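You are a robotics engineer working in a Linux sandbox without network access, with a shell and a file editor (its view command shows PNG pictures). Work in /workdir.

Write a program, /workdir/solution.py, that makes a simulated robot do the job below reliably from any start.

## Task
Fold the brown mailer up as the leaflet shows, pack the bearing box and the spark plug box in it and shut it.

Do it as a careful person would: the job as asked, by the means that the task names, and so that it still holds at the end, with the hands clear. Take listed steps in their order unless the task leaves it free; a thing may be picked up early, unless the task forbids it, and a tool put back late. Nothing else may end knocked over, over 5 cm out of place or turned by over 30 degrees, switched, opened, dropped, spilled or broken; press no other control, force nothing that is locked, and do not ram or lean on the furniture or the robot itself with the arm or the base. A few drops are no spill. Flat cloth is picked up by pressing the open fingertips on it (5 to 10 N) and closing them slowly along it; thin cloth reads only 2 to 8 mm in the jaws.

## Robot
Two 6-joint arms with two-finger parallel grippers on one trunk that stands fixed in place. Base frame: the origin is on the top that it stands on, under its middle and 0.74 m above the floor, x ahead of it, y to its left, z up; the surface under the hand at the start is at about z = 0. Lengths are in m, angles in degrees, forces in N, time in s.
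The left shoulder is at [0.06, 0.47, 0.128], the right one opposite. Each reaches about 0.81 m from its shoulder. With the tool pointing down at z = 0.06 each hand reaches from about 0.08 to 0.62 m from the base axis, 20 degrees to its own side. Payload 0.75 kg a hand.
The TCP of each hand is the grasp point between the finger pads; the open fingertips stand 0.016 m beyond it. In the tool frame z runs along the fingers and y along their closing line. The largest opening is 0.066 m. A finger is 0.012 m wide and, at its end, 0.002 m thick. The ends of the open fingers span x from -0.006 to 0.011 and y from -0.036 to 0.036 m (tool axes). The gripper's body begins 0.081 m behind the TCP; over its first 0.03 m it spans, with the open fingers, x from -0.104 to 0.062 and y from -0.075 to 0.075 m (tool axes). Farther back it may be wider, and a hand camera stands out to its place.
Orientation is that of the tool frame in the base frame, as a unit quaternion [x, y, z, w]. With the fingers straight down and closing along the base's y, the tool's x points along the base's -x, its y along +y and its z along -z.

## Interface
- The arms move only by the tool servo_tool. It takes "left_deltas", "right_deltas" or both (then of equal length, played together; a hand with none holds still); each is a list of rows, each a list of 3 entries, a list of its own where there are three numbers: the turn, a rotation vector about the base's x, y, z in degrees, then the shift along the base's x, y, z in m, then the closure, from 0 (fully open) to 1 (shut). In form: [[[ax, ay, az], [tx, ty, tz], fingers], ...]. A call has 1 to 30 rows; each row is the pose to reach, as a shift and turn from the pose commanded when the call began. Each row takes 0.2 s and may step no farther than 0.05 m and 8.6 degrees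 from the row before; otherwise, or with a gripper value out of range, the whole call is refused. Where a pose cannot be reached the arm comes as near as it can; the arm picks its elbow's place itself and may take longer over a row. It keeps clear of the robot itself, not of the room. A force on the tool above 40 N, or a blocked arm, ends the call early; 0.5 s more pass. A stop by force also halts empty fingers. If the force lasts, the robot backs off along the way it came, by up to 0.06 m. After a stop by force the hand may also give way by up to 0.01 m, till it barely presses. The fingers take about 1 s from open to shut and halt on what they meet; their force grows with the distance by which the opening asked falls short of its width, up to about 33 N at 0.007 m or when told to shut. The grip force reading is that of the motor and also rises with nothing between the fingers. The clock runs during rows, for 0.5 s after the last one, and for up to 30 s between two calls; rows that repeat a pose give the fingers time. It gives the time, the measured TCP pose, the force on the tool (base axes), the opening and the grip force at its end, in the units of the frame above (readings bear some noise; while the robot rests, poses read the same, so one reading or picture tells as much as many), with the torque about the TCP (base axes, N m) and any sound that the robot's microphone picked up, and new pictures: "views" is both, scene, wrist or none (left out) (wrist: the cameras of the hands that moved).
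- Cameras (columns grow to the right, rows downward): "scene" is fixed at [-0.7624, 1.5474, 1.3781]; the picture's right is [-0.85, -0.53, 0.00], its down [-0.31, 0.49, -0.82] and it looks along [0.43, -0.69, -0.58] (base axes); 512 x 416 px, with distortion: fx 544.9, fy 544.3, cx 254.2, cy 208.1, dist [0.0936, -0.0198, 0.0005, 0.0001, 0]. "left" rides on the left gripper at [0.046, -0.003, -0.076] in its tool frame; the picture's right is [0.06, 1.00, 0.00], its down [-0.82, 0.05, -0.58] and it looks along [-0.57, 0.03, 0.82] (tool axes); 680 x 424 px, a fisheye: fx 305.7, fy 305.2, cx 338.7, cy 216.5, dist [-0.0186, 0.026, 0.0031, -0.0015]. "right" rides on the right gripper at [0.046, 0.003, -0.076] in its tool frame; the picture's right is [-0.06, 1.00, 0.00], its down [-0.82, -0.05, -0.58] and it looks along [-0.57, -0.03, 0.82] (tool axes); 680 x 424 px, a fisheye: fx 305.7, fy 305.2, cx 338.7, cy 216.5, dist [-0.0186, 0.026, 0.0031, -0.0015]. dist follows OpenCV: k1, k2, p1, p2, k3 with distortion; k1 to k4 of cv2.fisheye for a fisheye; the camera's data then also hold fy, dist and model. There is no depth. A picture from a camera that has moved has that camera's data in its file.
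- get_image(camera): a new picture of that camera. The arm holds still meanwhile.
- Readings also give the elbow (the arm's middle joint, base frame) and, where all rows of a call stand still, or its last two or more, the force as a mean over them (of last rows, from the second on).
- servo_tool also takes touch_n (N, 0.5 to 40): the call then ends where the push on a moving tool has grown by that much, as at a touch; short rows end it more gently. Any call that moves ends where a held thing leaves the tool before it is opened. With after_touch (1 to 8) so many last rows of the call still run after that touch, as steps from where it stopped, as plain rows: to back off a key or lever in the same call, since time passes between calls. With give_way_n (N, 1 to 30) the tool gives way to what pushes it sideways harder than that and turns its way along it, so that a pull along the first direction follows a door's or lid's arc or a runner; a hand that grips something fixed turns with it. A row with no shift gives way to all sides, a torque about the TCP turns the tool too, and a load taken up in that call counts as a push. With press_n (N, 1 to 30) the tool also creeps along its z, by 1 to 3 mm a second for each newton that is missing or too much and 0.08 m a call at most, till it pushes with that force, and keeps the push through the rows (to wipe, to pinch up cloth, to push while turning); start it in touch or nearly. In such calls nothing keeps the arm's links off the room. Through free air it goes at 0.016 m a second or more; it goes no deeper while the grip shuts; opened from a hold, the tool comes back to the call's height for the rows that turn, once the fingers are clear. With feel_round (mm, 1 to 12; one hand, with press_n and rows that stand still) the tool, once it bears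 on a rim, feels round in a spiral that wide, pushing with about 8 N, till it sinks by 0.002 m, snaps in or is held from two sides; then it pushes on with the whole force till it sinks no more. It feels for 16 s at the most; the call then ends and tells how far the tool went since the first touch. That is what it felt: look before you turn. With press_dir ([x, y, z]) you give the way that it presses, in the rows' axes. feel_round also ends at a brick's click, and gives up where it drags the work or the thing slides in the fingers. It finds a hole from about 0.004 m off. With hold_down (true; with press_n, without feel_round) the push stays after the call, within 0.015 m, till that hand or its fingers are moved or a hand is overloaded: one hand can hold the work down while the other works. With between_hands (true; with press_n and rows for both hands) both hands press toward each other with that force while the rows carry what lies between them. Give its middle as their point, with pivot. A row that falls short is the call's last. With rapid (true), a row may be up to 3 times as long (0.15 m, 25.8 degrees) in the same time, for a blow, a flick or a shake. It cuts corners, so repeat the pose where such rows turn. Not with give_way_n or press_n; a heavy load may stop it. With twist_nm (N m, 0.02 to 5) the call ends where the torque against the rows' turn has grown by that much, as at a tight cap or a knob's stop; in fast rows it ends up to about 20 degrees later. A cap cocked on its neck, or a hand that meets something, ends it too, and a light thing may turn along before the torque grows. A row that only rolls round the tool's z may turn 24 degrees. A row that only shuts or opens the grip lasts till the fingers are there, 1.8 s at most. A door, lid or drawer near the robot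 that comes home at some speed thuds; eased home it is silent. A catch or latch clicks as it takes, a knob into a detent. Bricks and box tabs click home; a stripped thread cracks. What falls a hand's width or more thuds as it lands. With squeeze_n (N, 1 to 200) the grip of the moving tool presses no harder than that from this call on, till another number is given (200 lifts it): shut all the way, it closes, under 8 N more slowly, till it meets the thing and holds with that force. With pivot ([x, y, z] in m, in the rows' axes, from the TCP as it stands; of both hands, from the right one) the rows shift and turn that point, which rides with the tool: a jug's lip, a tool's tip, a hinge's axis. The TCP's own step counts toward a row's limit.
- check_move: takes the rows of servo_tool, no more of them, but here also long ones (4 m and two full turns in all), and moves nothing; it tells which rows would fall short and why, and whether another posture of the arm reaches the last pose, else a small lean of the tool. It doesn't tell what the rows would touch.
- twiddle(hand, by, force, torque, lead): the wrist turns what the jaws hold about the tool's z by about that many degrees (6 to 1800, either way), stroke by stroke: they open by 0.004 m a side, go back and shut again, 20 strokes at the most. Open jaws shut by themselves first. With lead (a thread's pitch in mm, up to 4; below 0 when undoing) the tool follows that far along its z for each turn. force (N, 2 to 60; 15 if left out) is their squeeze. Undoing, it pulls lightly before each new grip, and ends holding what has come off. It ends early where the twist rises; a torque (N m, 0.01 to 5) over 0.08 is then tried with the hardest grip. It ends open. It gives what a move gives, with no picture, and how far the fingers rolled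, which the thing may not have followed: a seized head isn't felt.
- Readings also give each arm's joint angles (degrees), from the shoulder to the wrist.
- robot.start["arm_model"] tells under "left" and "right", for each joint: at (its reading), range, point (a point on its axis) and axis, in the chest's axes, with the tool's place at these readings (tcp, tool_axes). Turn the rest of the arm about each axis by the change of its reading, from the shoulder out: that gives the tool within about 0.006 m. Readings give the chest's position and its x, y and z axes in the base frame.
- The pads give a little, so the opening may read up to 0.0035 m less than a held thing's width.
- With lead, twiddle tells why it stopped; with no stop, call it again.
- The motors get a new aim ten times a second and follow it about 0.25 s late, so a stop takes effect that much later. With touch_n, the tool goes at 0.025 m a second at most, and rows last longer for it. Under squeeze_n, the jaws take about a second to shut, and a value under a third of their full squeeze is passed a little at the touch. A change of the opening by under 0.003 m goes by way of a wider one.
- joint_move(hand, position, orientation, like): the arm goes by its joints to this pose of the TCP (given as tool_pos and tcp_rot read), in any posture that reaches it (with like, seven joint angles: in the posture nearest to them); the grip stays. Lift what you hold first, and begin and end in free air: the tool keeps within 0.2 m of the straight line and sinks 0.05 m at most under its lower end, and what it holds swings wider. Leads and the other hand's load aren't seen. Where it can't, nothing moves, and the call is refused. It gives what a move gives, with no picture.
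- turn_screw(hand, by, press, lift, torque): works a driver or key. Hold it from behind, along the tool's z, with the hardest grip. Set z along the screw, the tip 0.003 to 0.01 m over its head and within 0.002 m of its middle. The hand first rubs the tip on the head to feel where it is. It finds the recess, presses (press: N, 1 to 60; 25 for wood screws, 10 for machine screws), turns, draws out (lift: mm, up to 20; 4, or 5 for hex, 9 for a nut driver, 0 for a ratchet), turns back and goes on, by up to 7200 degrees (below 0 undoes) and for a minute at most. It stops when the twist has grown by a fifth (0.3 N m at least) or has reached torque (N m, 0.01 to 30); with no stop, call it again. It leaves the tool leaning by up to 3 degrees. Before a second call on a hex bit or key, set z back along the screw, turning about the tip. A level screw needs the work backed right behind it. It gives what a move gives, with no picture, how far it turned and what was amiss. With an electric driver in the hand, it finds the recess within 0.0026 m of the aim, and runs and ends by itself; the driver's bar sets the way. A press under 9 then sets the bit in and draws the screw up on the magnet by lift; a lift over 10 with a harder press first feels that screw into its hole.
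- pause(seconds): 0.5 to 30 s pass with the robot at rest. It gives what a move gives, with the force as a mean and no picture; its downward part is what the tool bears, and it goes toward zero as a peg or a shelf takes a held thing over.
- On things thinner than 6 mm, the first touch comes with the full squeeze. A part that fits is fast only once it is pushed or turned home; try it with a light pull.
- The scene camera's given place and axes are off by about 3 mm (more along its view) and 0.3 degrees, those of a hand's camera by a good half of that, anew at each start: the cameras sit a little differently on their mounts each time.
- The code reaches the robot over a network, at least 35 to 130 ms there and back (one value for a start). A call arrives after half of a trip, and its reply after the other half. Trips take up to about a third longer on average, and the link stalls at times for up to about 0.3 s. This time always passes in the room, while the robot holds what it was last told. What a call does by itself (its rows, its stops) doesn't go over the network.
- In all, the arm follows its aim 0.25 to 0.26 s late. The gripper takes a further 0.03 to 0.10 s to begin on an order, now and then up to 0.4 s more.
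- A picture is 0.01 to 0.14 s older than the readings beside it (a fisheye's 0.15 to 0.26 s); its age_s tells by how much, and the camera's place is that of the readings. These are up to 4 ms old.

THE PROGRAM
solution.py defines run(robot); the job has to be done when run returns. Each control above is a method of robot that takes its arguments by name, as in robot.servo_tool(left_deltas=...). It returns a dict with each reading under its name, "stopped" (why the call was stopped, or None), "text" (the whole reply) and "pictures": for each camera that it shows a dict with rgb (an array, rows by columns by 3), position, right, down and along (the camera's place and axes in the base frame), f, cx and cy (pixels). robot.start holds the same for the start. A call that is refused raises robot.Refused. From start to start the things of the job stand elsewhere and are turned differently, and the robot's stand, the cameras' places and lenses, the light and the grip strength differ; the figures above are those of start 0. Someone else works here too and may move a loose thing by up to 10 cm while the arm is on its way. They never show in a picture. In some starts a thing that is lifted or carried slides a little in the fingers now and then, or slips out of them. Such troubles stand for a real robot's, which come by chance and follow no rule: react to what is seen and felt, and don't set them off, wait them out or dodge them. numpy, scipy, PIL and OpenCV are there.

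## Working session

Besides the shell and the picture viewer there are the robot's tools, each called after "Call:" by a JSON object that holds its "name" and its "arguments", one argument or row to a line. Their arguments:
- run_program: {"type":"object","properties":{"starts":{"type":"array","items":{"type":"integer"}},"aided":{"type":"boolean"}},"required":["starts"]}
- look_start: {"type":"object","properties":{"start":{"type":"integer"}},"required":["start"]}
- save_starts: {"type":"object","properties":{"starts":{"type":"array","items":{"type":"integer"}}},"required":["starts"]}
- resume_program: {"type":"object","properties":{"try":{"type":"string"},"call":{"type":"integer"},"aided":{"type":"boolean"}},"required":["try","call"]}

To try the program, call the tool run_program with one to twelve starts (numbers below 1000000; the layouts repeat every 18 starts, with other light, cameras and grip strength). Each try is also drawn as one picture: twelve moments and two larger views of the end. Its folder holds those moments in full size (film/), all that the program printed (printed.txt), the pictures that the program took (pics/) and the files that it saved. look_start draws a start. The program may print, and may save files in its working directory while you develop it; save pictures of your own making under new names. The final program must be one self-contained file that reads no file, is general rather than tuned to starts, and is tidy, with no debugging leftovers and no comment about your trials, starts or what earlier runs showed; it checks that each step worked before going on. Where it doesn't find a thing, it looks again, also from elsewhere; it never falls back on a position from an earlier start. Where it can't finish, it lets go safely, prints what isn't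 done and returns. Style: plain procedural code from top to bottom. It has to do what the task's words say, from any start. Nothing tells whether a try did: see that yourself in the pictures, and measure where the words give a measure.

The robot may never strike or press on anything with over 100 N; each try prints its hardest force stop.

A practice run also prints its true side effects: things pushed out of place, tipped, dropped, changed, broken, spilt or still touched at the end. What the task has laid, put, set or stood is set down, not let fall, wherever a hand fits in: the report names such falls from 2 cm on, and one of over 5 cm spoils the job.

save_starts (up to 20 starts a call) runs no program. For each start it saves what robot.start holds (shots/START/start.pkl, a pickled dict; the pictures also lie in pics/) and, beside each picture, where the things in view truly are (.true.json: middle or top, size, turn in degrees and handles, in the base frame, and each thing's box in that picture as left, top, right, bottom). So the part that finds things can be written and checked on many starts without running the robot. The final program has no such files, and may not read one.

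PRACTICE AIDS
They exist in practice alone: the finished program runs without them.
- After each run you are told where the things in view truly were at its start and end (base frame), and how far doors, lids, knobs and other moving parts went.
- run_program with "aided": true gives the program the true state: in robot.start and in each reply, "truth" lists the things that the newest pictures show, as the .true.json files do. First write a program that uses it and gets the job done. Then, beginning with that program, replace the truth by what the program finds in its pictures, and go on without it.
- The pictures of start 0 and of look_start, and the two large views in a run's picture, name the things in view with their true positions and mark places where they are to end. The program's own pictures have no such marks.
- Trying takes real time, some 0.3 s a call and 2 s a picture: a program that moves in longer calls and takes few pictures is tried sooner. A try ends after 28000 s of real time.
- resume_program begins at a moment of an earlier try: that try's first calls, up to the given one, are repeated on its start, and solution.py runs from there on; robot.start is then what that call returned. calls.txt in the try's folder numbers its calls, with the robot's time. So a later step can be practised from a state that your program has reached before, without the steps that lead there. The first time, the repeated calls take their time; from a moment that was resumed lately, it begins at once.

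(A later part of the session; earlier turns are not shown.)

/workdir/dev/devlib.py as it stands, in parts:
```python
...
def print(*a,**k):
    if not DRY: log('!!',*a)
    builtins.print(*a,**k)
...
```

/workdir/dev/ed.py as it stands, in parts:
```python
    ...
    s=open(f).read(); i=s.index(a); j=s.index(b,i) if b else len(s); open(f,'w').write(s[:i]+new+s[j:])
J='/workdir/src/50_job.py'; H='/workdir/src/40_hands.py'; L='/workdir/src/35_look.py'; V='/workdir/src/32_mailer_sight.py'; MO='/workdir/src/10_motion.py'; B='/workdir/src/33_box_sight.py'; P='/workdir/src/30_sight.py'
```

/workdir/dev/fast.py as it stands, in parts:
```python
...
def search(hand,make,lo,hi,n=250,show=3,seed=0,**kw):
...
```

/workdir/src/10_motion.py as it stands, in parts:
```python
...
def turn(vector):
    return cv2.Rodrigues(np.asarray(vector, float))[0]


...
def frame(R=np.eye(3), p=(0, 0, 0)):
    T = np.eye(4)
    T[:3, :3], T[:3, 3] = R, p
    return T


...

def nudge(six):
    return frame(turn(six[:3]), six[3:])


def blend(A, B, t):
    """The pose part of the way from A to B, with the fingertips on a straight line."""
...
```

```bash
cd /workdir && sed -n 381,740p src/50_job.py
```

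```text
    for opening in (0.008, 0.007, 0.006, 0.007, 0.008):
        move(hand, high, step=0.005)
        move(hand, high, opening=opening, rest=4)
        move(hand, pushing(high, -Z * 10), pushing(low, -Z * 18), step=0.001, rest=3)
        move(hand, where(hand), step=0.004)
        move(hand, S[hand]["goal"], opening=0.022, rest=4)
        if S["clicks"] >= 2:
            break
    move(hand, high, opening=0.045, rest=3)
    move(hand, raised(high, 90), step=0.012)


def lock_side(hand):
    s, holder = SIDE[hand], other(hand)
    bend(hand + " outer wall", 25, raise_side, hand)
    for _ in range(2):                         # leaning walls would put the ears' corners in the way
        if S["angles"]["front wall"] < 83:
            erect_front_wall(holder)
        if S["angles"]["back wall"] < 83 or S["angles"]["lid"] > 6:
            erect_back_wall(holder)
    hold_for_side(holder)
    S["clicks"] = 0
    if curled(hand):
        catch_side(hand)
    else:
        roll_side(hand)
    move(hand, (*wall_stop(hand, -15, 25, 12, 0, 15, 0.033, 96), 0.033), step=0.003, rest=2)
    if not locked(holder):
        let_go(holder, 60)
        step_away(holder, [-s, -0.25, 0.1], 110)
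        hold_flat_side(holder)
    pinch_side(hand)
    press_tabs_home(hand)
    release_for_side(holder)
    look(side_angles(hand, 90, 82, 97))
    if S["angles"][hand + " outer wall"] > 70:   # else it has sprung back
        S["fast"].update(side_angles(hand, 90, 82, 98), **{f"{hand} {end} ear": 90 for end in ("front", "back")})
        S["angles"].update(S["fast"])


# ---------------------------------------------------------------- the two boxes

def box_grasp(T, pitch=12):
    """The grasp of a box that lies at T, with the camera toward the box's x."""
    return tip_at(Z * 4, facing(Y, 0, X, pitch), base=T)


def from_foot(T):
    """The hand on this side of the bench, and the way from its arm's foot to T."""
    hand = HANDS[int(T[1, 3] < 0)]
    return hand, (T[:3, 3] - S[hand]["points"][0]) * (1, 1, 0)


def close_on(name, hand, pose, opening):
    move(hand, backed(pose, 28), step=0.015, opening=opening)
    settle(hand)
    move(hand, pose, step=0.005, touch_n=25)
    if miss(hand)[2] > 0.008:
        raise Failed(f"the fingers came down on the {name}")
    move(hand, pose, opening=BOXES[name][1] - 0.008, rest=5)


def holds(name, hand):
    return abs(S[hand]["opening"] - BOXES[name][1] + 0.001) < 0.004


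def draw_out(name, T):
    """Beside its arm's foot a hand only fits leaning far back and nearly facing it. Draw a box away from there."""
    hand, away = from_foot(T)
    askew = np.arctan2(away @ T[:3, 1], -away @ T[:3, 0])
    pose = box_grasp(T @ frame(turn(Z * (np.clip(askew, -0.7, 0.7) - askew))), 36)
    shift = frame(p=unit(away) * 0.195 - away)
    travel(hand, backed(pose, 80))
    close_on(name, hand, pose, OPEN_WIDTH)
    move(hand, shift @ pose, step=0.006)
    move(hand, shift @ pose, opening=OPEN_WIDTH, rest=4)
    move(hand, backed(shift @ pose, 70), step=0.012)
    S[name] = shift @ T


def pick_up(name):
    """Grasp a box where it is seen from close by, and give the hand that has it."""
    length, width, _ = BOXES[name]
    for _ in range(8):
        seen, (hand, away) = S[name], from_foot(S[name])
        camera = S["M"][:3, 1] if in_mailer(seen) else -away
        turns = np.radians(np.arange(0, 360, 90 if length == width else 180))
        T = max((seen @ frame(turn(Z * angle)) for angle in turns), key=lambda T: T[:3, 0] @ camera)
        travel(hand, above(hand, box_grasp(T), 100), OPEN_WIDTH, rest=1)
        look_at_box(name, hand)
        if np.linalg.norm(S[name][:3, 3] - seen[:3, 3]) > 0.0025 or abs(S[name][:3, 0] @ seen[:3, 1]) > 0.05:
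            continue
        if np.linalg.norm(away) < 0.173:
            draw_out(name, T)
            continue
        close_on(name, hand, box_grasp(T), min(width + 0.02, OPEN_WIDTH))
        if holds(name, hand):
            return hand
        break
    raise Failed(f"the {name} is not between the fingers")


def set_down(name, hand, pose):
    move(hand, backed(pose, 10), step=0.01, carrying=True)
    move(hand, pose, (pose, -Z * 3), step=0.003, carrying=True)
    move(hand, pose, opening=BOXES[name][1] + 0.01, rest=4)


def carry(name, goal_for, height):
    """Pick a box up, carry it at this height (mm) and set it down where goal_for puts it for the hand that has it."""
    hand = pick_up(name)
    begin, goal = S[hand]["goal"], goal_for(hand)
    end = box_grasp(goal)
    try:
        move(hand, backed(begin, 16), above(hand, begin, height), step=0.012, carrying=True)
        if in_mailer(goal) and not in_mailer(begin):
            beside = S["M"] @ frame(turn(Z * np.pi / 2), (0.19 * SIDE[hand], -0.03, height / 1000))
            travel(hand, box_grasp(beside), carrying=True)
        travel(hand, backed(end, height), carrying=True)
        set_down(name, hand, end)
    except Failed:
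        if holds(name, hand):                  # take it back, lest it fall when the hand lets go
            pose = S[hand]["goal"]
            move(hand, raised(pose, height - 1000 * (pose[2, 3] - begin[2, 3])), step=0.012, carrying=True)
            travel(hand, above(hand, begin, height), carrying=True)
            set_down(name, hand, begin)
        raise
    move(hand, backed(end, 100), step=0.012)
    S[name] = goal
    move(hand, S[hand]["goal"], opening=OPEN_WIDTH, rest=3)
    look_at_box(name, hand, just_put=True)


def out_of_the_way(name):
    x, y, _ = box_corners(name, S[name]).T
    return (np.abs(y) > np.interp(x, (0, 0.08), (0.24, 0.295))).all()


def put_aside(name):
    def free_spot(hand):
        neighbour = next(S[box][:3, 3] for box in BOXES if box != name)
        spots = [own_side(hand, (0.25, y, 0)) for y in (0.345, 0.45)]
        return frame(turn(Z * np.pi), max(spots, key=lambda spot: min(np.linalg.norm(spot - neighbour), 0.1)))

    carry(name, free_spot, 16)


def packed(name):
    u, v, _ = 1000 * apply(inverse(S["M"]), box_corners(name, S[name])).T
    return np.abs(u).max() < 76 and v.min() > -47 and v.max() < 60


def pack(name):
    def slot(hand):
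        there = [apply(inverse(S["M"]), S[box][:3, 3])[0] for box in BOXES if box != name and packed(box)]
        u = (-np.sign(there[0]) if there else SIDE[hand]) * (0.048 - BOXES[name][1] / 2)
        return S["M"] @ frame(turn(Z * np.pi / 2), (u, 0.004, CARD / 1000))

    carry(name, slot, 90)
    look()


# ---------------------------------------------------------------- the lid

def turn_flap(hand, at, begin, farthest, end, seconds):
    """Turn a flap between loosely shut fingers, which spares the creases behind it. at gives the grasp for an angle."""
    travel(hand, backed(at(begin), 70), 0.04)
    move(hand, at(begin), step=0.012)
    settle(hand)
    move(hand, at(begin), opening=0.004, rest=4)
    move(hand, *map(at, np.linspace(begin, farthest, 8)), step=0.01)
    wait(seconds)
    move(hand, *map(at, np.linspace(farthest, end, 4)[1:]), step=0.01, opening=0.012)
    move(hand, at(end), opening=0.03, rest=2)
    move(hand, backed(at(end), 65), step=0.015)


def bend_wing(hand):
    wing, angles = hand + " lid wing", S["angles"]

    def at(angle):
        lid = np.interp(angle - angles[wing], (0, 30), (angles["lid"], 84 - angles["back wall"]))
        return flap_grasp(hand, wing, (112 * SIDE[hand], 183), {"lid": lid, wing: angle}, 30)

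    hold_wall(other(hand))
    turn_flap(hand, at, angles[wing], 115, 65, 3)
    release_wall(other(hand))
    look({wing: 63, "lid": 10}, spot=(0, 30, 90))


def flatten_wing(hand):
    """Push a half-bent wing on and pinch it against the lid, so that it stays square."""
    s, wing, R = SIDE[hand], hand + " lid wing", pointing(hand, 55, 5, 0)
    hold_wall(other(hand))

    def at(angle, force=3, off=3):
        return finger_stop(wing, (120 * s, 175), {wing: angle}, R, -Y, 0.064, force, off)

    def pinch(angle, spare=4):
        along, gap = 36 * np.cos(np.radians(angle)), 36 * np.sin(np.radians(angle))
        return finger_stop("lid", ((82.1 + along) * s, 172), {}, R, Y, (gap + spare) / 1000, 0, 1)

    begin = S["angles"][wing]
    travel(hand, backed(at(begin, 0, 18)[0], 70), 0.064)
    move(hand, at(begin, 0, 18), step=0.012)
    move(hand, *[at(angle) for angle in np.linspace(begin, 125, 5)], step=0.006)
    move(hand, *map(pinch, (120, 135, 150, 161)), step=0.003, rest=4)
    wait(5)
    move(hand, pinch(161, 52), step=0.005, rest=3)
    move(hand, backed(S[hand]["goal"], 90), step=0.012)
    release_wall(other(hand))
    look({wing: 95, "lid": 12}, spot=(0, 30, 90))


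def hold_rim():
    hold_down("right", (91, -8, 66), pointing("right", 45, 0, 0), opening=0.06)


def bend_tuck():
    angles = S["angles"]

    def at(angle):
        lid = np.interp(angle - angles["tuck flap"], (0, 60), (angles["lid"], 87 - angles["back wall"]))
        return flap_grasp("left", "tuck flap", (-20, 247), {"lid": lid, "tuck flap": angle}, 15)

    hold_rim()
    turn_flap("left", at, angles["tuck flap"], 100, 55, 5)
    let_go("right")
    look({"tuck flap": 47, "lid": 11}, spot=(0, 30, 110))


def lid_gap():
    return gap_of(guess_now([]))


def shut():
    return lid_gap() < 6


def tucked_in():
    return lid_gap() < 22 and S["angles"]["tuck flap"] > 70


def open_lid():
    """Bend a half-shut lid back by its tuck flap."""
    def at(lid):
        return flap_grasp("left", "tuck flap", (-50, 250), {"lid": lid}, np.interp(lid, (0, 50), (20, 52)))

    hold_rim()
    turn_flap("left", at, S["angles"]["lid"], -20, 15, 5)
    let_go("right")
    look({"lid": 18}, spot=(0, 30, 110))


def shut_lid():
    """One finger keeps the tuck flap bent and leads it behind the front wall; the other then presses the lid down."""
    level, gap, tuck = 180 - S["angles"]["back wall"], lid_gap(), S["angles"]["tuck flap"]
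    hooked = 100 + np.clip(S["angles"]["back wall"] + S["angles"]["front wall"] - 170, 0, 10)

    def leaning(front):
        return turn(X * np.radians(max(front, -15))) @ pointing("left", 25, 0, 0)

    def on_tuck(gap, tuck, force=3.3, depth=38, slant=45, off=2):
        return finger_stop("tuck flap", (20, 229.2 + depth), {"lid": level - gap, "tuck flap": tuck},
                           leaning(slant - gap), -Y, 0.056, force, off)

    def on_lid(gap, front, force, v=184):
        return finger_stop("lid", (20, v), {"lid": level - gap}, leaning(front), Y, 0.062, force, 2)

    hold_rim()
    if tucked_in():
        travel("left", raised(on_lid(16, 9, 0, 178)[0], 50), 0.062)
    else:
        begin = on_tuck(gap, tuck, 0, 44, 55, 18)
        travel("left", raised(begin[0], 28), 0.056)
        move("left", begin, step=0.012)
        settle("left")
        move("left", on_tuck(gap - 3, tuck + 15, 2, 44, 52), on_tuck(gap - 11, max(80, tuck + 20), 3.3, 42, 48), step=0.004)
        for gap in np.linspace(gap - 15, 20, 5):
            move("left", on_tuck(gap, hooked), step=0.005)
    move("left", on_lid(16, 9, 4, 178), on_lid(9, 2, 6), on_lid(0, 0, 8), on_lid(-1, 0, 12), step=0.004)
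    wait(3)
    move("left", on_lid(0, 0, 0), step=0.005)
    move("left", backed(S["left"]["goal"], 90), step=0.012)
    let_go("right")
    look({"lid": level, "tuck flap": 84})


# ---------------------------------------------------------------- the job

def carry_out(what, done, step, *arguments):
    """Do a step till it is seen to be done."""
    for _ in range(4):
        if done():
            return
        try:
            if S["fast"]:
                put_back(facing_away(0.247, 0.01))
            step(*arguments)
        except Failed as trouble:
            print(f"{what}: {trouble}")
            withdraw()
            look_again()
    if not done():
        raise GivenUp("could not " + what)


def bend(flap, least, step, *arguments):
    parent, family = PANELS[flap][0], [flap]
    for name in FLAPS:
        family += [name] * (PANELS[name][0] in family and "ear" not in name and "wing" not in name)
    S["worked"] = [parent] * (parent != "base") + family
    carry_out(f"fold the {flap}", lambda: S["angles"][flap] >= least, step, *arguments)


def close_up():
    if not tucked_in():
        carry_out("open the lid again", lambda: lid_gap() > 55, open_lid)
        for hand in ("right", "left"):
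            bend(hand + " lid wing", 45, bend_wing, hand)
            bend(hand + " lid wing", 84, flatten_wing, hand)
        bend("tuck flap", 38, bend_tuck)
    shut_lid()


def do_job():
    calibrate()
    find_boxes()
    for name in BOXES:
        carry_out(f"move the {name} aside", lambda: out_of_the_way(name), put_aside, name)
    carry_out("turn the blank round", lambda: lies_near(facing_away(0.13, 0.02), 0.07, 14), place, 0.13, 0)
    bend("back wall", 20, start_back_wall)
    bend("front wall", 72, raise_front_wall)
    bend("back wall", 72, raise_back_wall)
    for hand in ("right", "left"):
        for end in ("back", "front"):
            bend(f"{hand} {end} ear", 72, fold_ear, hand, end)
    for hand in ("right", "left"):
        carry_out(f"lock the {hand} side", lambda: locked(hand), lock_side, hand)
    for name in BOXES:
        carry_out(f"pack the {name}", lambda: packed(name), pack, name)
    carry_out("shut the lid", shut, close_up)


def not_done():
    folded = all(map(locked, HANDS))
    done = {"folding the mailer up": folded, **{f"packing the {name}": folded and packed(name) for name in BOXES},
            "shutting the lid": shut()}
    return [what for what in done if not done[what]]


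def run(robot):
    set_up_arms(robot)
    S.update(angles=dict.fromkeys(FLAPS, 0.0), fast={}, worked=[])
    try:
        do_job()
        print("The mailer is folded, packed and shut.")
    except (Failed, GivenUp, robot.Refused) as trouble:
        withdraw()
        print(f"Stopped: {trouble}. Not done: {', '.join(not_done())}.")
```

```bash
cd /workdir && python3 - <<'E'
import ast,re
src=open('solution.py').read()
t=ast.parse(src)
names=[n.name for n in t.body if isinstance(n,(ast.FunctionDef,ast.ClassDef))]
for n in t.body:
    if isinstance(n,ast.Assign):
        for x in ast.walk(n.targets[0]):
            if isinstance(x,ast.Name): names.append(x.id)
    if isinstance(n,(ast.Import,ast.ImportFrom)):
        for a in n.names: names.append(a.asname or a.name)
for n in names:
    c=len(re.findall(r'\b'+re.escape(n)+r'\b',src))
    if c<2: print('unused',n)
print(max(map(len,src.splitlines())))
print([l for l in src.splitlines() if re.search(r'open\(|truth|imwrite|pickle',l)])
E
python3 -m pyflakes solution.py 2>&1 | head; mkdir -p old/s092 && cp src/*.py old/s092/
```

```text
unused nudge
unused run
132
[]
python3.13: No module named pyflakes
```

```bash
cd /workdir && grep -rn "nudge" src dev | head; python3 - <<'E'
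import re
p='src/10_motion.py'
s=open(p).read()
s=s.replace('''def nudge(six):
    return frame(turn(six[:3]), six[3:])


''','')
open(p,'w').write(s)
E
cat src/*.py > solution.py; python3 -m py_compile solution.py; cp src/*.py old/s092/; grep -c nudge solution.py
```

```text
src/10_motion.py:64:def nudge(six):
0
```

Call:
{"name": "run_program", "arguments": {
  "starts": [84,85,86,87,88,89,90,91,92,93,94,95]
}}

```text
start 84: the program ran to its end; ended at 1362 s after 525 calls; force stops 0; side effects: none; picture: runs/092_start84/film.png
truly, at the start (base frame, m): brown mailer middle [0.183, 0.089, 0.002], turned -106.0 degrees; bearing box middle [0.219, -0.258, 0.009], turned 106.0 degrees; brown mailer inside top [0.187, 0.088, 0.003], turned -106.0 degrees; spark plug box middle [0.281, 0.385, 0.011], turned -164.0 degrees; brown mailer back wall middle [0.268, 0.065, 0.002], turned to -0.0 degrees (shut 90.0, open 0.0); brown mailer lid middle [0.351, 0.04, 0.002], turned to -0.0 degrees (shut 90.0, open 0.0); brown mailer right lid wing middle [0.322, -0.061, 0.002], turned to 0.0 degrees (shut 90.0, open 0.0); brown mailer right back ear middle [0.234, -0.045, 0.002], turned to 0.0 degrees (shut 90.0, open 0.0); brown mailer tuck flap middle [0.43, 0.017, 0.002], turned to -0.0 degrees (shut 90.0, open 0.0); brown mailer right outer wall middle [0.148, -0.031, 0.002], turned to -0.0 degrees (shut 90.0, open 0.0); brown mailer left lid wing middle [0.38, 0.141, 0.002], turned to 0.0 degrees (shut 90.0, open 0.0); brown mailer right wall top middle [0.139, -0.064, 0.002], turned to 0.0 degrees (shut 90.0, open 0.0); brown mailer left back ear middle [0.298, 0.175, 0.002], turned to 0.0 degrees (shut 90.0, open 0.0); brown mailer right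 inner wall middle [0.129, -0.097, 0.002], turned to 0.0 degrees (shut 90.0, open 0.0); brown mailer left outer wall middle [0.218, 0.209, 0.002], turned to -0.0 degrees (shut 90.0, open 0.0); mailer leaflet middle [0.564, -0.034, 0.133], turned -97.0 degrees
truly, at the end (base frame, m): brown mailer left wall top middle [0.246, 0.101, 0.065], turned to 82.5 degrees (shut 90.0, open 0.0); brown mailer right wall top middle [0.244, -0.079, 0.065], turned to 84.2 degrees (shut 90.0, open 0.0); brown mailer left outer wall middle [0.246, 0.104, 0.033], turned to 89.6 degrees (shut 90.0, open 0.0); brown mailer left lid wing middle [0.247, 0.092, 0.039], turned to 92.4 degrees (shut 90.0, open 0.0); brown mailer left inner wall middle [0.245, 0.097, 0.034], turned to 96.8 degrees (shut 90.0, open 0.0); brown mailer right outer wall middle [0.244, -0.083, 0.033], turned to 89.6 degrees (shut 90.0, open 0.0); brown mailer right lid wing middle [0.246, -0.07, 0.039], turned to 93.0 degrees (shut 90.0, open 0.0); brown mailer right inner wall middle [0.244, -0.075, 0.034], turned to 95.1 degrees (shut 90.0, open 0.0); brown mailer lid middle [0.246, 0.011, 0.062], turned to 91.6 degrees (shut 90.0, open 0.0); brown mailer front wall middle [0.188, 0.011, 0.033], turned to 89.1 degrees (shut 90.0, open 0.0); brown mailer tuck flap middle [0.191, 0.011, 0.032], turned to 87.9 degrees (shut 90.0, open 0.0); brown mailer back wall middle [0.301, 0.011, 0.033], turned to 90.7 degrees (shut 90.0, open 0.0); mailer leaflet middle [0.564, -0.034, 0.133], turned -97.0 degrees
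truly, parts that move: brown mailer back wall turns from 90 (shut) to 0 (open) degrees: -0 at the start, -0 to 145.7 on the way, 90.7 at the end; brown mailer lid turns from 90 (shut) to 0 (open) degrees: -0 at the start, -12.2 to 92.7 on the way, 91.6 at the end; brown mailer right lid wing turns from 90 (shut) to 0 (open) degrees: 0 at the start, 0 to 162.5 on the way, 93 at the end; brown mailer right back ear turns from 90 (shut) to 0 (open) degrees: 0 at the start, -22 to 151.1 on the way, 89.5 at the end; brown mailer tuck flap turns from 90 (shut) to 0 (open) degrees: -0 at the start, -0.7 to 123.8 on the way, 87.9 at the end; brown mailer right outer wall turns from 90 (shut) to 0 (open) degrees: -0 at the start, -0.1 to 90.5 on the way, 89.6 at the end; brown mailer left lid wing turns from 90 (shut) to 0 (open) degrees: 0 at the start, -0.3 to 161.3 on the way, 92.4 at the end; brown mailer right wall top turns from 90 (shut) to 0 (open) degrees: 0 at the start, -0.2 to 98.3 on the way, 84.2 at the end
The mailer is folded, packed and shut.

start 85: the program ran to its end; ended at 1415 s after 548 calls; force stops 0; side effects: none; picture: runs/092_start85/film.png
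truly, at the start (base frame, m): brown mailer middle [0.187, 0.027, 0.002], turned 99.0 degrees; brown mailer inside top [0.183, 0.026, 0.003], turned 99.0 degrees; spark plug box middle [0.234, -0.288, 0.011], turned 40.0 degrees; brown mailer left front ear middle [0.291, -0.073, 0.002], turned to -0.0 degrees (shut 90.0, open 0.0); brown mailer front wall middle [0.274, 0.041, 0.002], turned to 0.0 degrees (shut 90.0, open 0.0); brown mailer left outer wall middle [0.208, -0.097, 0.002], turned to -0.0 degrees (shut 90.0, open 0.0); brown mailer left wall top middle [0.213, -0.131, 0.002], turned to 0.0 degrees (shut 90.0, open 0.0); brown mailer left inner wall middle [0.219, -0.165, 0.002], turned to 0.0 degrees (shut 90.0, open 0.0); brown mailer right front ear middle [0.254, 0.154, 0.002], turned to -0.0 degrees (shut 90.0, open 0.0); brown mailer right wall top middle [0.161, 0.184, 0.002], turned to 0.0 degrees (shut 90.0, open 0.0); brown mailer right outer wall middle [0.167, 0.15, 0.002], turned to -0.0 degrees (shut 90.0, open 0.0); brown mailer right inner wall middle [0.156, 0.218, 0.002], turned to 0.0 degrees (shut 90.0, open 0.0); brown mailer left back ear middle [0.12, -0.101, 0.002], turned to 0.0 degrees (shut 90.0, open 0.0); brown mailer back wall middle [0.1, 0.012, 0.002], turned to -0.0 degrees (shut 90.0, open 0.0); brown mailer right back ear middle [0.083, 0.126, 0.002], turned to 0.0 degrees (shut 90.0, open 0.0); brown mailer left lid wing middle [0.032, -0.105, 0.002], turned to 0.0 degrees (shut 90.0, open 0.0)
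truly, at the end (base frame, m): brown mailer left wall top middle [0.251, 0.095, 0.065], turned to 84.1 degrees (shut 90.0, open 0.0); brown mailer right wall top middle [0.249, -0.085, 0.065], turned to 82.6 degrees (shut 90.0, open 0.0); brown mailer left outer wall middle [0.251, 0.099, 0.033], turned to 89.6 degrees (shut 90.0, open 0.0); brown mailer left lid wing middle [0.252, 0.085, 0.039], turned to 94.4 degrees (shut 90.0, open 0.0); brown mailer left inner wall middle [0.251, 0.092, 0.034], turned to 95.2 degrees (shut 90.0, open 0.0); brown mailer right outer wall middle [0.249, -0.088, 0.033], turned to 89.6 degrees (shut 90.0, open 0.0); brown mailer right lid wing middle [0.251, -0.075, 0.039], turned to 93.8 degrees (shut 90.0, open 0.0); brown mailer right inner wall middle [0.249, -0.081, 0.034], turned to 96.7 degrees (shut 90.0, open 0.0); brown mailer lid middle [0.251, 0.005, 0.062], turned to 91.6 degrees (shut 90.0, open 0.0); brown mailer front wall middle [0.193, 0.006, 0.033], turned to 89.1 degrees (shut 90.0, open 0.0); brown mailer tuck flap middle [0.196, 0.006, 0.032], turned to 88.0 degrees (shut 90.0, open 0.0); brown mailer back wall middle [0.306, 0.005, 0.033], turned to 90.8 degrees (shut 90.0, open 0.0)
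truly, parts that move: brown mailer left front ear turns from 90 (shut) to 0 (open) degrees: -0 at the start, -27.9 to 154.1 on the way, 89.5 at the end; brown mailer front wall turns from 90 (shut) to 0 (open) degrees: 0 at the start, 0 to 146.7 on the way, 89.1 at the end; brown mailer left outer wall turns from 90 (shut) to 0 (open) degrees: -0 at the start, -0.1 to 90.5 on the way, 89.6 at the end; brown mailer left wall top turns from 90 (shut) to 0 (open) degrees: 0 at the start, -0.7 to 98 on the way, 84.1 at the end; brown mailer left inner wall turns from 90 (shut) to 0 (open) degrees: 0 at the start, 0 to 99.3 on the way, 95.2 at the end; brown mailer right front ear turns from 90 (shut) to 0 (open) degrees: -0 at the start, -27.9 to 154.3 on the way, 89.5 at the end; brown mailer right wall top turns from 90 (shut) to 0 (open) degrees: 0 at the start, -0.4 to 98.5 on the way, 82.6 at the end; brown mailer right outer wall turns from 90 (shut) to 0 (open) degrees: -0 at the start, -0.1 to 90.5 on the way, 89.6 at the end
The mailer is folded, packed and shut.

start 86: the program ran to its end; ended at 1482 s after 559 calls; force stops 0; side effects: none; picture: runs/092_start86/film.png
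truly, at the start (base frame, m): brown mailer middle [0.189, 0.072, 0.002], turned 112.0 degrees; bearing box middle [0.281, 0.27, 0.009], turned 163.0 degrees; brown mailer inside top [0.186, 0.07, 0.003], turned 112.0 degrees; spark plug box middle [0.013, -0.234, 0.011], turned 80.0 degrees; brown mailer left front ear middle [0.312, -0.003, 0.002], turned to -0.0 degrees (shut 90.0, open 0.0); brown mailer left outer wall middle [0.236, -0.044, 0.002], turned to -0.0 degrees (shut 90.0, open 0.0); brown mailer left wall top middle [0.249, -0.077, 0.002], turned to 0.0 degrees (shut 90.0, open 0.0); brown mailer left inner wall middle [0.261, -0.109, 0.002], turned to 0.0 degrees (shut 90.0, open 0.0); brown mailer front wall middle [0.271, 0.104, 0.002], turned to 0.0 degrees (shut 90.0, open 0.0); brown mailer left back ear middle [0.151, -0.067, 0.002], turned to 0.0 degrees (shut 90.0, open 0.0); brown mailer back wall middle [0.107, 0.039, 0.002], turned to -0.0 degrees (shut 90.0, open 0.0); brown mailer right front ear middle [0.227, 0.211, 0.002], turned to -0.0 degrees (shut 90.0, open 0.0); brown mailer left lid wing middle [0.066, -0.091, 0.002], turned to 0.0 degrees (shut 90.0, open 0.0); brown mailer right outer wall middle [0.143, 0.188, 0.002], turned to -0.0 degrees (shut 90.0, open 0.0); brown mailer lid middle [0.027, 0.007, 0.002], turned to -0.0 degrees (shut 90.0, open 0.0); brown mailer right back ear middle [0.066, 0.146, 0.002], turned to 0.0 degrees (shut 90.0, open 0.0)
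truly, at the end (base frame, m): brown mailer left wall top middle [0.243, 0.092, 0.065], turned to 84.5 degrees (shut 90.0, open 0.0); brown mailer right wall top middle [0.253, -0.088, 0.065], turned to 84.7 degrees (shut 90.0, open 0.0); brown mailer left outer wall middle [0.243, 0.095, 0.033], turned to 89.6 degrees (shut 90.0, open 0.0); brown mailer left lid wing middle [0.244, 0.082, 0.039], turned to 93.0 degrees (shut 90.0, open 0.0); brown mailer left inner wall middle [0.243, 0.088, 0.034], turned to 94.8 degrees (shut 90.0, open 0.0); brown mailer right outer wall middle [0.253, -0.092, 0.033], turned to 89.6 degrees (shut 90.0, open 0.0); brown mailer right lid wing middle [0.253, -0.079, 0.039], turned to 94.1 degrees (shut 90.0, open 0.0); brown mailer right inner wall middle [0.252, -0.085, 0.034], turned to 94.6 degrees (shut 90.0, open 0.0); brown mailer lid middle [0.248, 0.002, 0.062], turned to 91.1 degrees (shut 90.0, open 0.0); brown mailer front wall middle [0.19, -0.001, 0.033], turned to 86.7 degrees (shut 90.0, open 0.0); brown mailer tuck flap middle [0.194, -0.001, 0.032], turned to 88.5 degrees (shut 90.0, open 0.0); brown mailer back wall middle [0.304, 0.005, 0.033], turned to 91.2 degrees (shut 90.0, open 0.0)
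truly, parts that move: brown mailer left front ear turns from 90 (shut) to 0 (open) degrees: -0 at the start, -29.5 to 153.5 on the way, 89.5 at the end; brown mailer left outer wall turns from 90 (shut) to 0 (open) degrees: -0 at the start, -0.1 to 90.5 on the way, 89.6 at the end; brown mailer left wall top turns from 90 (shut) to 0 (open) degrees: 0 at the start, -0.5 to 97.6 on the way, 84.5 at the end; brown mailer left inner wall turns from 90 (shut) to 0 (open) degrees: 0 at the start, 0 to 101.9 on the way, 94.8 at the end; brown mailer front wall turns from 90 (shut) to 0 (open) degrees: 0 at the start, 0 to 147.4 on the way, 86.7 at the end; brown mailer left back ear turns from 90 (shut) to 0 (open) degrees: 0 at the start, -21 to 150.5 on the way, 89.5 at the end; brown mailer back wall turns from 90 (shut) to 0 (open) degrees: -0 at the start, -0 to 145.3 on the way, 91.2 at the end; brown mailer right front ear turns from 90 (shut) to 0 (open) degrees: -0 at the start, -29.5 to 152.6 on the way, 89.5 at the end
The mailer is folded, packed and shut.

start 87: the program ran to its end; ended at 1494 s after 561 calls; force stops 0; side effects: none; picture: runs/092_start87/film.png
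truly, at the start (base frame, m): brown mailer middle [0.22, 0.018, 0.002], turned 106.0 degrees; bearing box middle [0.118, 0.352, 0.009], turned -128.0 degrees; brown mailer inside top [0.216, 0.017, 0.003], turned 106.0 degrees; spark plug box middle [0.094, -0.311, 0.011], turned -117.0 degrees; brown mailer left front ear middle [0.335, -0.068, 0.002], turned to -0.0 degrees (shut 90.0, open 0.0); brown mailer left wall top middle [0.264, -0.135, 0.002], turned to 0.0 degrees (shut 90.0, open 0.0); brown mailer left outer wall middle [0.254, -0.102, 0.002], turned to -0.0 degrees (shut 90.0, open 0.0); brown mailer left inner wall middle [0.273, -0.168, 0.002], turned to 0.0 degrees (shut 90.0, open 0.0); brown mailer right front ear middle [0.272, 0.153, 0.002], turned to -0.0 degrees (shut 90.0, open 0.0); brown mailer front wall middle [0.304, 0.042, 0.002], turned to 0.0 degrees (shut 90.0, open 0.0); brown mailer left back ear middle [0.168, -0.116, 0.002], turned to 0.0 degrees (shut 90.0, open 0.0); brown mailer right outer wall middle [0.186, 0.139, 0.002], turned to -0.0 degrees (shut 90.0, open 0.0); brown mailer right wall top middle [0.176, 0.172, 0.002], turned to 0.0 degrees (shut 90.0, open 0.0); brown mailer right inner wall middle [0.167, 0.205, 0.002], turned to 0.0 degrees (shut 90.0, open 0.0); brown mailer back wall middle [0.135, -0.006, 0.002], turned to -0.0 degrees (shut 90.0, open 0.0); brown mailer left lid wing middle [0.081, -0.131, 0.002], turned to 0.0 degrees (shut 90.0, open 0.0)
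truly, at the end (base frame, m): brown mailer left wall top middle [0.243, 0.099, 0.065], turned to 81.7 degrees (shut 90.0, open 0.0); brown mailer right wall top middle [0.243, -0.081, 0.065], turned to 82.8 degrees (shut 90.0, open 0.0); brown mailer left outer wall middle [0.243, 0.103, 0.033], turned to 89.6 degrees (shut 90.0, open 0.0); brown mailer left lid wing middle [0.244, 0.089, 0.039], turned to 94.8 degrees (shut 90.0, open 0.0); brown mailer left inner wall middle [0.243, 0.095, 0.035], turned to 97.6 degrees (shut 90.0, open 0.0); brown mailer right outer wall middle [0.243, -0.084, 0.033], turned to 89.6 degrees (shut 90.0, open 0.0); brown mailer right lid wing middle [0.244, -0.071, 0.039], turned to 94.5 degrees (shut 90.0, open 0.0); brown mailer right inner wall middle [0.243, -0.077, 0.034], turned to 96.5 degrees (shut 90.0, open 0.0); brown mailer lid middle [0.244, 0.009, 0.062], turned to 91.4 degrees (shut 90.0, open 0.0); brown mailer front wall middle [0.186, 0.009, 0.033], turned to 89.1 degrees (shut 90.0, open 0.0); brown mailer tuck flap middle [0.189, 0.009, 0.032], turned to 88.2 degrees (shut 90.0, open 0.0); brown mailer back wall middle [0.299, 0.009, 0.033], turned to 90.9 degrees (shut 90.0, open 0.0); mailer leaflet middle [-0.23, 0.062, 0.133], turned 96.0 degrees
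truly, parts that move: brown mailer left front ear turns from 90 (shut) to 0 (open) degrees: -0 at the start, -28.9 to 151.2 on the way, 89.5 at the end; brown mailer left wall top turns from 90 (shut) to 0 (open) degrees: 0 at the start, -0.7 to 98 on the way, 81.7 at the end; brown mailer left outer wall turns from 90 (shut) to 0 (open) degrees: -0 at the start, -0.2 to 90.4 on the way, 89.6 at the end; brown mailer left inner wall turns from 90 (shut) to 0 (open) degrees: 0 at the start, 0 to 99.4 on the way, 97.6 at the end; brown mailer right front ear turns from 90 (shut) to 0 (open) degrees: -0 at the start, -28.9 to 152.2 on the way, 89.5 at the end; brown mailer front wall turns from 90 (shut) to 0 (open) degrees: 0 at the start, 0 to 147.3 on the way, 89.1 at the end; brown mailer left back ear turns from 90 (shut) to 0 (open) degrees: 0 at the start, -22.4 to 149.9 on the way, 89.5 at the end; brown mailer right outer wall turns from 90 (shut) to 0 (open) degrees: -0 at the start, -0.1 to 90.4 on the way, 89.6 at the end
move the spark plug box aside: stopped in row 4 (right hand): the force on the tool changed by as much as was asked; the commanded pose now lies on the row's line, as far along as the tool got
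The mailer is folded, packed and shut.

start 88: the program ran to its end; ended at 1402 s after 539 calls; force stops 0; side effects: none; picture: runs/092_start88/film.png
truly, at the start (base frame, m): brown mailer middle [0.153, 0.102, 0.002], turned 79.0 degrees; bearing box middle [0.245, 0.348, 0.009], turned -15.0 degrees; brown mailer inside top [0.149, 0.103, 0.003], turned 79.0 degrees; spark plug box middle [0.095, -0.255, 0.011], turned -93.0 degrees; brown mailer right inner wall middle [0.19, 0.293, 0.002], turned to 0.0 degrees (shut 90.0, open 0.0); brown mailer right wall top middle [0.184, 0.259, 0.002], turned to 0.0 degrees (shut 90.0, open 0.0); brown mailer right front ear middle [0.26, 0.199, 0.002], turned to -0.0 degrees (shut 90.0, open 0.0); brown mailer right outer wall middle [0.177, 0.225, 0.002], turned to -0.0 degrees (shut 90.0, open 0.0); brown mailer right back ear middle [0.09, 0.232, 0.002], turned to 0.0 degrees (shut 90.0, open 0.0); brown mailer front wall middle [0.239, 0.085, 0.002], turned to 0.0 degrees (shut 90.0, open 0.0); brown mailer right lid wing middle [0.002, 0.239, 0.002], turned to 0.0 degrees (shut 90.0, open 0.0)
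truly, at the end (base frame, m): brown mailer right wall top middle [0.255, -0.082, 0.065], turned to 82.1 degrees (shut 90.0, open 0.0); brown mailer left wall top middle [0.248, 0.098, 0.065], turned to 79.3 degrees (shut 90.0, open 0.0); brown mailer right outer wall middle [0.255, -0.085, 0.033], turned to 89.6 degrees (shut 90.0, open 0.0); brown mailer left outer wall middle [0.248, 0.102, 0.033], turned to 89.6 degrees (shut 90.0, open 0.0); brown mailer right lid wing middle [0.256, -0.073, 0.039], turned to 91.5 degrees (shut 90.0, open 0.0); brown mailer right inner wall middle [0.254, -0.078, 0.034], turned to 97.2 degrees (shut 90.0, open 0.0); brown mailer left lid wing middle [0.251, 0.088, 0.039], turned to 94.7 degrees (shut 90.0, open 0.0); brown mailer left inner wall middle [0.248, 0.095, 0.035], turned to 99.9 degrees (shut 90.0, open 0.0); brown mailer lid middle [0.253, 0.008, 0.062], turned to 92.1 degrees (shut 90.0, open 0.0); brown mailer front wall middle [0.194, 0.006, 0.033], turned to 89.1 degrees (shut 90.0, open 0.0); brown mailer tuck flap middle [0.198, 0.006, 0.032], turned to 87.4 degrees (shut 90.0, open 0.0); brown mailer back wall middle [0.308, 0.01, 0.033], turned to 90.2 degrees (shut 90.0, open 0.0)
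truly, parts that move: brown mailer right inner wall turns from 90 (shut) to 0 (open) degrees: 0 at the start, 0 to 105.5 on the way, 97.2 at the end; brown mailer right wall top turns from 90 (shut) to 0 (open) degrees: 0 at the start, -0.5 to 98.3 on the way, 82.1 at the end; brown mailer right front ear turns from 90 (shut) to 0 (open) degrees: -0 at the start, -27.8 to 151.1 on the way, 89.5 at the end; brown mailer right outer wall turns from 90 (shut) to 0 (open) degrees: -0 at the start, -0.2 to 90.5 on the way, 89.6 at the end; brown mailer right back ear turns from 90 (shut) to 0 (open) degrees: 0 at the start, -22.8 to 151.1 on the way, 89.5 at the end; brown mailer front wall turns from 90 (shut) to 0 (open) degrees: 0 at the start, 0 to 146.4 on the way, 89.1 at the end; brown mailer right lid wing turns from 90 (shut) to 0 (open) degrees: 0 at the start, -0.1 to 162.5 on the way, 91.5 at the end; brown mailer left inner wall turns from 90 (shut) to 0 (open) degrees: 0 at the start, 0 to 109.3 on the way, 99.9 at the end
The mailer is folded, packed and shut.

start 89: the program ran to its end; ended at 1373 s after 532 calls; force stops 0; side effects: none; picture: runs/092_start89/film.png
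truly, at the start (base frame, m): brown mailer middle [0.15, -0.007, 0.002], turned -106.0 degrees; bearing box middle [0.041, -0.313, 0.009], turned -63.0 degrees; brown mailer inside top [0.154, -0.008, 0.003], turned -106.0 degrees; spark plug box middle [0.116, 0.295, 0.011], turned 37.0 degrees; brown mailer left lid wing middle [0.346, 0.047, 0.002], turned to 0.0 degrees (shut 90.0, open 0.0); brown mailer left back ear middle [0.264, 0.08, 0.002], turned to 0.0 degrees (shut 90.0, open 0.0); brown mailer right lid wing middle [0.29, -0.155, 0.002], turned to 0.0 degrees (shut 90.0, open 0.0); mailer leaflet middle [0.555, 0.0, 0.133], turned -84.0 degrees; brown mailer left inner wall middle [0.202, 0.18, 0.002], turned to 0.0 degrees (shut 90.0, open 0.0); brown mailer tuck flap middle [0.398, -0.076, 0.002], turned to -0.0 degrees (shut 90.0, open 0.0); brown mailer left wall top middle [0.193, 0.147, 0.002], turned to 0.0 degrees (shut 90.0, open 0.0); brown mailer lid middle [0.318, -0.054, 0.002], turned to -0.0 degrees (shut 90.0, open 0.0); brown mailer left outer wall middle [0.183, 0.113, 0.002], turned to -0.0 degrees (shut 90.0, open 0.0); brown mailer right back ear middle [0.202, -0.141, 0.002], turned to 0.0 degrees (shut 90.0, open 0.0); brown mailer back wall middle [0.235, -0.031, 0.002], turned to -0.0 degrees (shut 90.0, open 0.0); brown mailer right wall top middle [0.107, -0.161, 0.002], turned to 0.0 degrees (shut 90.0, open 0.0)
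truly, at the end (base frame, m): brown mailer left wall top middle [0.247, 0.098, 0.065], turned to 81.6 degrees (shut 90.0, open 0.0); brown mailer right wall top middle [0.241, -0.083, 0.065], turned to 79.8 degrees (shut 90.0, open 0.0); brown mailer left outer wall middle [0.247, 0.101, 0.033], turned to 89.6 degrees (shut 90.0, open 0.0); brown mailer left lid wing middle [0.248, 0.088, 0.039], turned to 93.6 degrees (shut 90.0, open 0.0); brown mailer left inner wall middle [0.247, 0.094, 0.035], turned to 97.6 degrees (shut 90.0, open 0.0); brown mailer right outer wall middle [0.241, -0.086, 0.033], turned to 89.6 degrees (shut 90.0, open 0.0); brown mailer right lid wing middle [0.243, -0.074, 0.039], turned to 91.7 degrees (shut 90.0, open 0.0); brown mailer right inner wall middle [0.241, -0.079, 0.035], turned to 99.5 degrees (shut 90.0, open 0.0); brown mailer lid middle [0.245, 0.007, 0.062], turned to 91.5 degrees (shut 90.0, open 0.0); brown mailer front wall middle [0.187, 0.009, 0.033], turned to 89.1 degrees (shut 90.0, open 0.0); brown mailer tuck flap middle [0.19, 0.009, 0.032], turned to 88.1 degrees (shut 90.0, open 0.0); brown mailer back wall middle [0.3, 0.006, 0.033], turned to 90.8 degrees (shut 90.0, open 0.0); mailer leaflet middle [0.555, 0.0, 0.133], turned -84.0 degrees
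truly, parts that move: brown mailer left lid wing turns from 90 (shut) to 0 (open) degrees: 0 at the start, 0 to 163.7 on the way, 93.6 at the end; brown mailer left back ear turns from 90 (shut) to 0 (open) degrees: 0 at the start, -21.5 to 151.2 on the way, 89.5 at the end; brown mailer right lid wing turns from 90 (shut) to 0 (open) degrees: 0 at the start, -0.1 to 160 on the way, 91.7 at the end; brown mailer left inner wall turns from 90 (shut) to 0 (open) degrees: 0 at the start, 0 to 99.4 on the way, 97.6 at the end; brown mailer tuck flap turns from 90 (shut) to 0 (open) degrees: -0 at the start, -1.8 to 122.8 on the way, 88.1 at the end; brown mailer left wall top turns from 90 (shut) to 0 (open) degrees: 0 at the start, -0.6 to 97.8 on the way, 81.6 at the end; brown mailer lid turns from 90 (shut) to 0 (open) degrees: -0 at the start, -12.3 to 91.6 on the way, 91.5 at the end; brown mailer left outer wall turns from 90 (shut) to 0 (open) degrees: -0 at the start, -0.2 to 90.5 on the way, 89.6 at the end
The mailer is folded, packed and shut.

start 90: the program ran to its end; ended at 1380 s after 522 calls; force stops 0; side effects: none; picture: runs/092_start90/film.png
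truly, at the start (base frame, m): brown mailer middle [0.187, 0.042, 0.002], turned -97.0 degrees; bearing box middle [0.244, -0.221, 0.009], turned 7.0 degrees; brown mailer inside top [0.191, 0.041, 0.003], turned -97.0 degrees; spark plug box middle [0.025, 0.25, 0.011], turned 33.0 degrees; brown mailer right back ear middle [0.259, -0.083, 0.002], turned to 0.0 degrees (shut 90.0, open 0.0); brown mailer back wall middle [0.275, 0.031, 0.002], turned to -0.0 degrees (shut 90.0, open 0.0); brown mailer right lid wing middle [0.348, -0.084, 0.002], turned to 0.0 degrees (shut 90.0, open 0.0); brown mailer left lid wing middle [0.374, 0.125, 0.002], turned to 0.0 degrees (shut 90.0, open 0.0); brown mailer left inner wall middle [0.211, 0.234, 0.002], turned to 0.0 degrees (shut 90.0, open 0.0); brown mailer left back ear middle [0.287, 0.145, 0.002], turned to 0.0 degrees (shut 90.0, open 0.0); brown mailer lid middle [0.361, 0.02, 0.002], turned to -0.0 degrees (shut 90.0, open 0.0); brown mailer right outer wall middle [0.172, -0.083, 0.002], turned to -0.0 degrees (shut 90.0, open 0.0); brown mailer left wall top middle [0.207, 0.2, 0.002], turned to 0.0 degrees (shut 90.0, open 0.0); brown mailer right wall top middle [0.168, -0.117, 0.002], turned to 0.0 degrees (shut 90.0, open 0.0); brown mailer left outer wall middle [0.202, 0.166, 0.002], turned to -0.0 degrees (shut 90.0, open 0.0); brown mailer right inner wall middle [0.164, -0.151, 0.002], turned to 0.0 degrees (shut 90.0, open 0.0)
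truly, at the end (base frame, m): brown mailer right wall top middle [0.252, -0.095, 0.065], turned to 85.1 degrees (shut 90.0, open 0.0); brown mailer left wall top middle [0.257, 0.085, 0.065], turned to 83.2 degrees (shut 90.0, open 0.0); brown mailer right outer wall middle [0.252, -0.099, 0.033], turned to 89.6 degrees (shut 90.0, open 0.0); brown mailer left outer wall middle [0.257, 0.088, 0.033], turned to 89.6 degrees (shut 90.0, open 0.0); brown mailer right lid wing middle [0.253, -0.085, 0.039], turned to 94.4 degrees (shut 90.0, open 0.0); brown mailer left lid wing middle [0.257, 0.075, 0.039], turned to 94.2 degrees (shut 90.0, open 0.0); brown mailer right inner wall middle [0.252, -0.091, 0.034], turned to 94.2 degrees (shut 90.0, open 0.0); brown mailer left inner wall middle [0.257, 0.081, 0.034], turned to 96.1 degrees (shut 90.0, open 0.0); brown mailer lid middle [0.255, -0.005, 0.062], turned to 91.2 degrees (shut 90.0, open 0.0); brown mailer front wall middle [0.197, -0.003, 0.033], turned to 89.1 degrees (shut 90.0, open 0.0); brown mailer tuck flap middle [0.2, -0.004, 0.032], turned to 88.4 degrees (shut 90.0, open 0.0); brown mailer back wall middle [0.31, -0.007, 0.033], turned to 91.2 degrees (shut 90.0, open 0.0); mailer leaflet middle [0.574, -0.048, 0.133], turned -93.0 degrees
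truly, parts that move: brown mailer right back ear turns from 90 (shut) to 0 (open) degrees: 0 at the start, -20.8 to 149.9 on the way, 89.5 at the end; brown mailer back wall turns from 90 (shut) to 0 (open) degrees: -0 at the start, -0 to 145.3 on the way, 91.2 at the end; brown mailer right lid wing turns from 90 (shut) to 0 (open) degrees: 0 at the start, 0 to 161.6 on the way, 94.4 at the end; brown mailer left lid wing turns from 90 (shut) to 0 (open) degrees: 0 at the start, 0 to 160 on the way, 94.2 at the end; brown mailer left inner wall turns from 90 (shut) to 0 (open) degrees: 0 at the start, 0 to 98.7 on the way, 96.1 at the end; brown mailer left back ear turns from 90 (shut) to 0 (open) degrees: 0 at the start, -20.8 to 149.6 on the way, 89.5 at the end; brown mailer lid turns from 90 (shut) to 0 (open) degrees: -0 at the start, -12.4 to 91.3 on the way, 91.2 at the end; brown mailer right outer wall turns from 90 (shut) to 0 (open) degrees: -0 at the start, -0.1 to 90.5 on the way, 89.6 at the end
The mailer is folded, packed and shut.

start 91: the program ran to its end; ended at 1366 s after 531 calls; force stops 0; side effects: none; picture: runs/092_start91/film.png
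truly, at the start (base frame, m): brown mailer middle [0.131, -0.087, 0.002], turned -85.0 degrees; bearing box middle [0.259, -0.439, 0.009], turned -12.0 degrees; brown mailer inside top [0.135, -0.087, 0.003], turned -85.0 degrees; spark plug box middle [0.105, 0.268, 0.011], turned -83.0 degrees; workshop manual middle [0.555, -0.43, 0.009], turned -84.0 degrees; brown mailer right lid wing middle [0.314, -0.178, 0.002], turned to 0.0 degrees (shut 90.0, open 0.0); brown mailer right inner wall middle [0.147, -0.281, 0.002], turned to 0.0 degrees (shut 90.0, open 0.0); brown mailer right back ear middle [0.227, -0.195, 0.002], turned to 0.0 degrees (shut 90.0, open 0.0); brown mailer right wall top middle [0.144, -0.247, 0.002], turned to 0.0 degrees (shut 90.0, open 0.0); brown mailer right outer wall middle [0.141, -0.212, 0.002], turned to -0.0 degrees (shut 90.0, open 0.0); mug middle [0.6, -0.6, 0.048], turned -130.0 degrees; brown mailer lid middle [0.305, -0.073, 0.002], turned to -0.0 degrees (shut 90.0, open 0.0); brown mailer tuck flap middle [0.388, -0.067, 0.002], turned to -0.0 degrees (shut 90.0, open 0.0); brown mailer back wall middle [0.219, -0.08, 0.002], turned to -0.0 degrees (shut 90.0, open 0.0); brown mailer right front ear middle [0.054, -0.209, 0.002], turned to -0.0 degrees (shut 90.0, open 0.0)
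truly, at the end (base frame, m): brown mailer left wall top middle [0.248, 0.099, 0.065], turned to 80.7 degrees (shut 90.0, open 0.0); brown mailer right wall top middle [0.247, -0.081, 0.065], turned to 79.4 degrees (shut 90.0, open 0.0); brown mailer left outer wall middle [0.248, 0.103, 0.033], turned to 89.6 degrees (shut 90.0, open 0.0); brown mailer left lid wing middle [0.25, 0.09, 0.039], turned to 93.5 degrees (shut 90.0, open 0.0); brown mailer left inner wall middle [0.248, 0.096, 0.035], turned to 98.6 degrees (shut 90.0, open 0.0); brown mailer right outer wall middle [0.247, -0.084, 0.033], turned to 89.7 degrees (shut 90.0, open 0.0); brown mailer right inner wall middle [0.247, -0.077, 0.035], turned to 99.9 degrees (shut 90.0, open 0.0); brown mailer right lid wing middle [0.249, -0.071, 0.039], turned to 94.9 degrees (shut 90.0, open 0.0); brown mailer lid middle [0.249, 0.009, 0.062], turned to 92.4 degrees (shut 90.0, open 0.0); brown mailer front wall middle [0.191, 0.01, 0.033], turned to 89.6 degrees (shut 90.0, open 0.0); brown mailer tuck flap middle [0.194, 0.01, 0.032], turned to 87.1 degrees (shut 90.0, open 0.0); brown mailer back wall middle [0.304, 0.009, 0.033], turned to 90.0 degrees (shut 90.0, open 0.0); mailer leaflet middle [0.542, -0.014, 0.133], turned -92.0 degrees
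truly, parts that move: brown mailer right lid wing turns from 90 (shut) to 0 (open) degrees: 0 at the start, 0 to 161.4 on the way, 94.9 at the end; brown mailer right inner wall turns from 90 (shut) to 0 (open) degrees: 0 at the start, 0 to 109.2 on the way, 99.9 at the end; brown mailer right back ear turns from 90 (shut) to 0 (open) degrees: 0 at the start, -23.8 to 137.7 on the way, 89.5 at the end; brown mailer right wall top turns from 90 (shut) to 0 (open) degrees: 0 at the start, -0.3 to 89 on the way, 79.4 at the end; brown mailer right outer wall turns from 90 (shut) to 0 (open) degrees: -0 at the start, -0.1 to 90.4 on the way, 89.7 at the end; brown mailer lid turns from 90 (shut) to 0 (open) degrees: -0 at the start, -12.7 to 92.5 on the way, 92.4 at the end; brown mailer tuck flap turns from 90 (shut) to 0 (open) degrees: -0 at the start, -2.2 to 116.7 on the way, 87.1 at the end; brown mailer back wall turns from 90 (shut) to 0 (open) degrees: -0 at the start, -0 to 146.4 on the way, 90 at the end
The mailer is folded, packed and shut.

start 92: the program ran to its end; ended at 1481 s after 575 calls; force stops 0; side effects: none; picture: runs/092_start92/film.png
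truly, at the start (base frame, m): brown mailer middle [0.179, 0.071, 0.002], turned 113.0 degrees; bearing box middle [0.228, 0.32, 0.009], turned -46.0 degrees; brown mailer inside top [0.175, 0.07, 0.003], turned 113.0 degrees; spark plug box middle [0.179, -0.283, 0.011], turned 137.0 degrees; brown mailer left front ear middle [0.304, -0.001, 0.002], turned to -0.0 degrees (shut 90.0, open 0.0); brown mailer left wall top middle [0.242, -0.076, 0.002], turned to 0.0 degrees (shut 90.0, open 0.0); brown mailer left outer wall middle [0.228, -0.044, 0.002], turned to -0.0 degrees (shut 90.0, open 0.0); brown mailer left inner wall middle [0.255, -0.107, 0.002], turned to 0.0 degrees (shut 90.0, open 0.0); brown mailer front wall middle [0.26, 0.106, 0.002], turned to 0.0 degrees (shut 90.0, open 0.0); brown mailer left back ear middle [0.144, -0.068, 0.002], turned to 0.0 degrees (shut 90.0, open 0.0); brown mailer right front ear middle [0.214, 0.211, 0.002], turned to -0.0 degrees (shut 90.0, open 0.0); brown mailer back wall middle [0.098, 0.037, 0.002], turned to -0.0 degrees (shut 90.0, open 0.0); brown mailer right outer wall middle [0.13, 0.186, 0.002], turned to -0.0 degrees (shut 90.0, open 0.0); brown mailer right wall top middle [0.117, 0.219, 0.002], turned to 0.0 degrees (shut 90.0, open 0.0); brown mailer left lid wing middle [0.059, -0.094, 0.002], turned to 0.0 degrees (shut 90.0, open 0.0); brown mailer right inner wall middle [0.103, 0.25, 0.002], turned to 0.0 degrees (shut 90.0, open 0.0)
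truly, at the end (base frame, m): brown mailer left wall top middle [0.259, 0.097, 0.065], turned to 83.4 degrees (shut 90.0, open 0.0); brown mailer right wall top middle [0.255, -0.084, 0.065], turned to 80.5 degrees (shut 90.0, open 0.0); brown mailer left outer wall middle [0.259, 0.1, 0.033], turned to 89.6 degrees (shut 90.0, open 0.0); brown mailer left lid wing middle [0.261, 0.087, 0.039], turned to 92.9 degrees (shut 90.0, open 0.0); brown mailer left inner wall middle [0.258, 0.093, 0.034], turned to 95.9 degrees (shut 90.0, open 0.0); brown mailer right outer wall middle [0.255, -0.087, 0.033], turned to 89.6 degrees (shut 90.0, open 0.0); brown mailer right inner wall middle [0.255, -0.08, 0.035], turned to 98.8 degrees (shut 90.0, open 0.0); brown mailer right lid wing middle [0.258, -0.073, 0.039], turned to 95.4 degrees (shut 90.0, open 0.0); brown mailer lid middle [0.259, 0.006, 0.062], turned to 92.6 degrees (shut 90.0, open 0.0); brown mailer front wall middle [0.2, 0.007, 0.033], turned to 89.9 degrees (shut 90.0, open 0.0); brown mailer tuck flap middle [0.204, 0.007, 0.032], turned to 86.8 degrees (shut 90.0, open 0.0); brown mailer back wall middle [0.314, 0.005, 0.033], turned to 89.7 degrees (shut 90.0, open 0.0)
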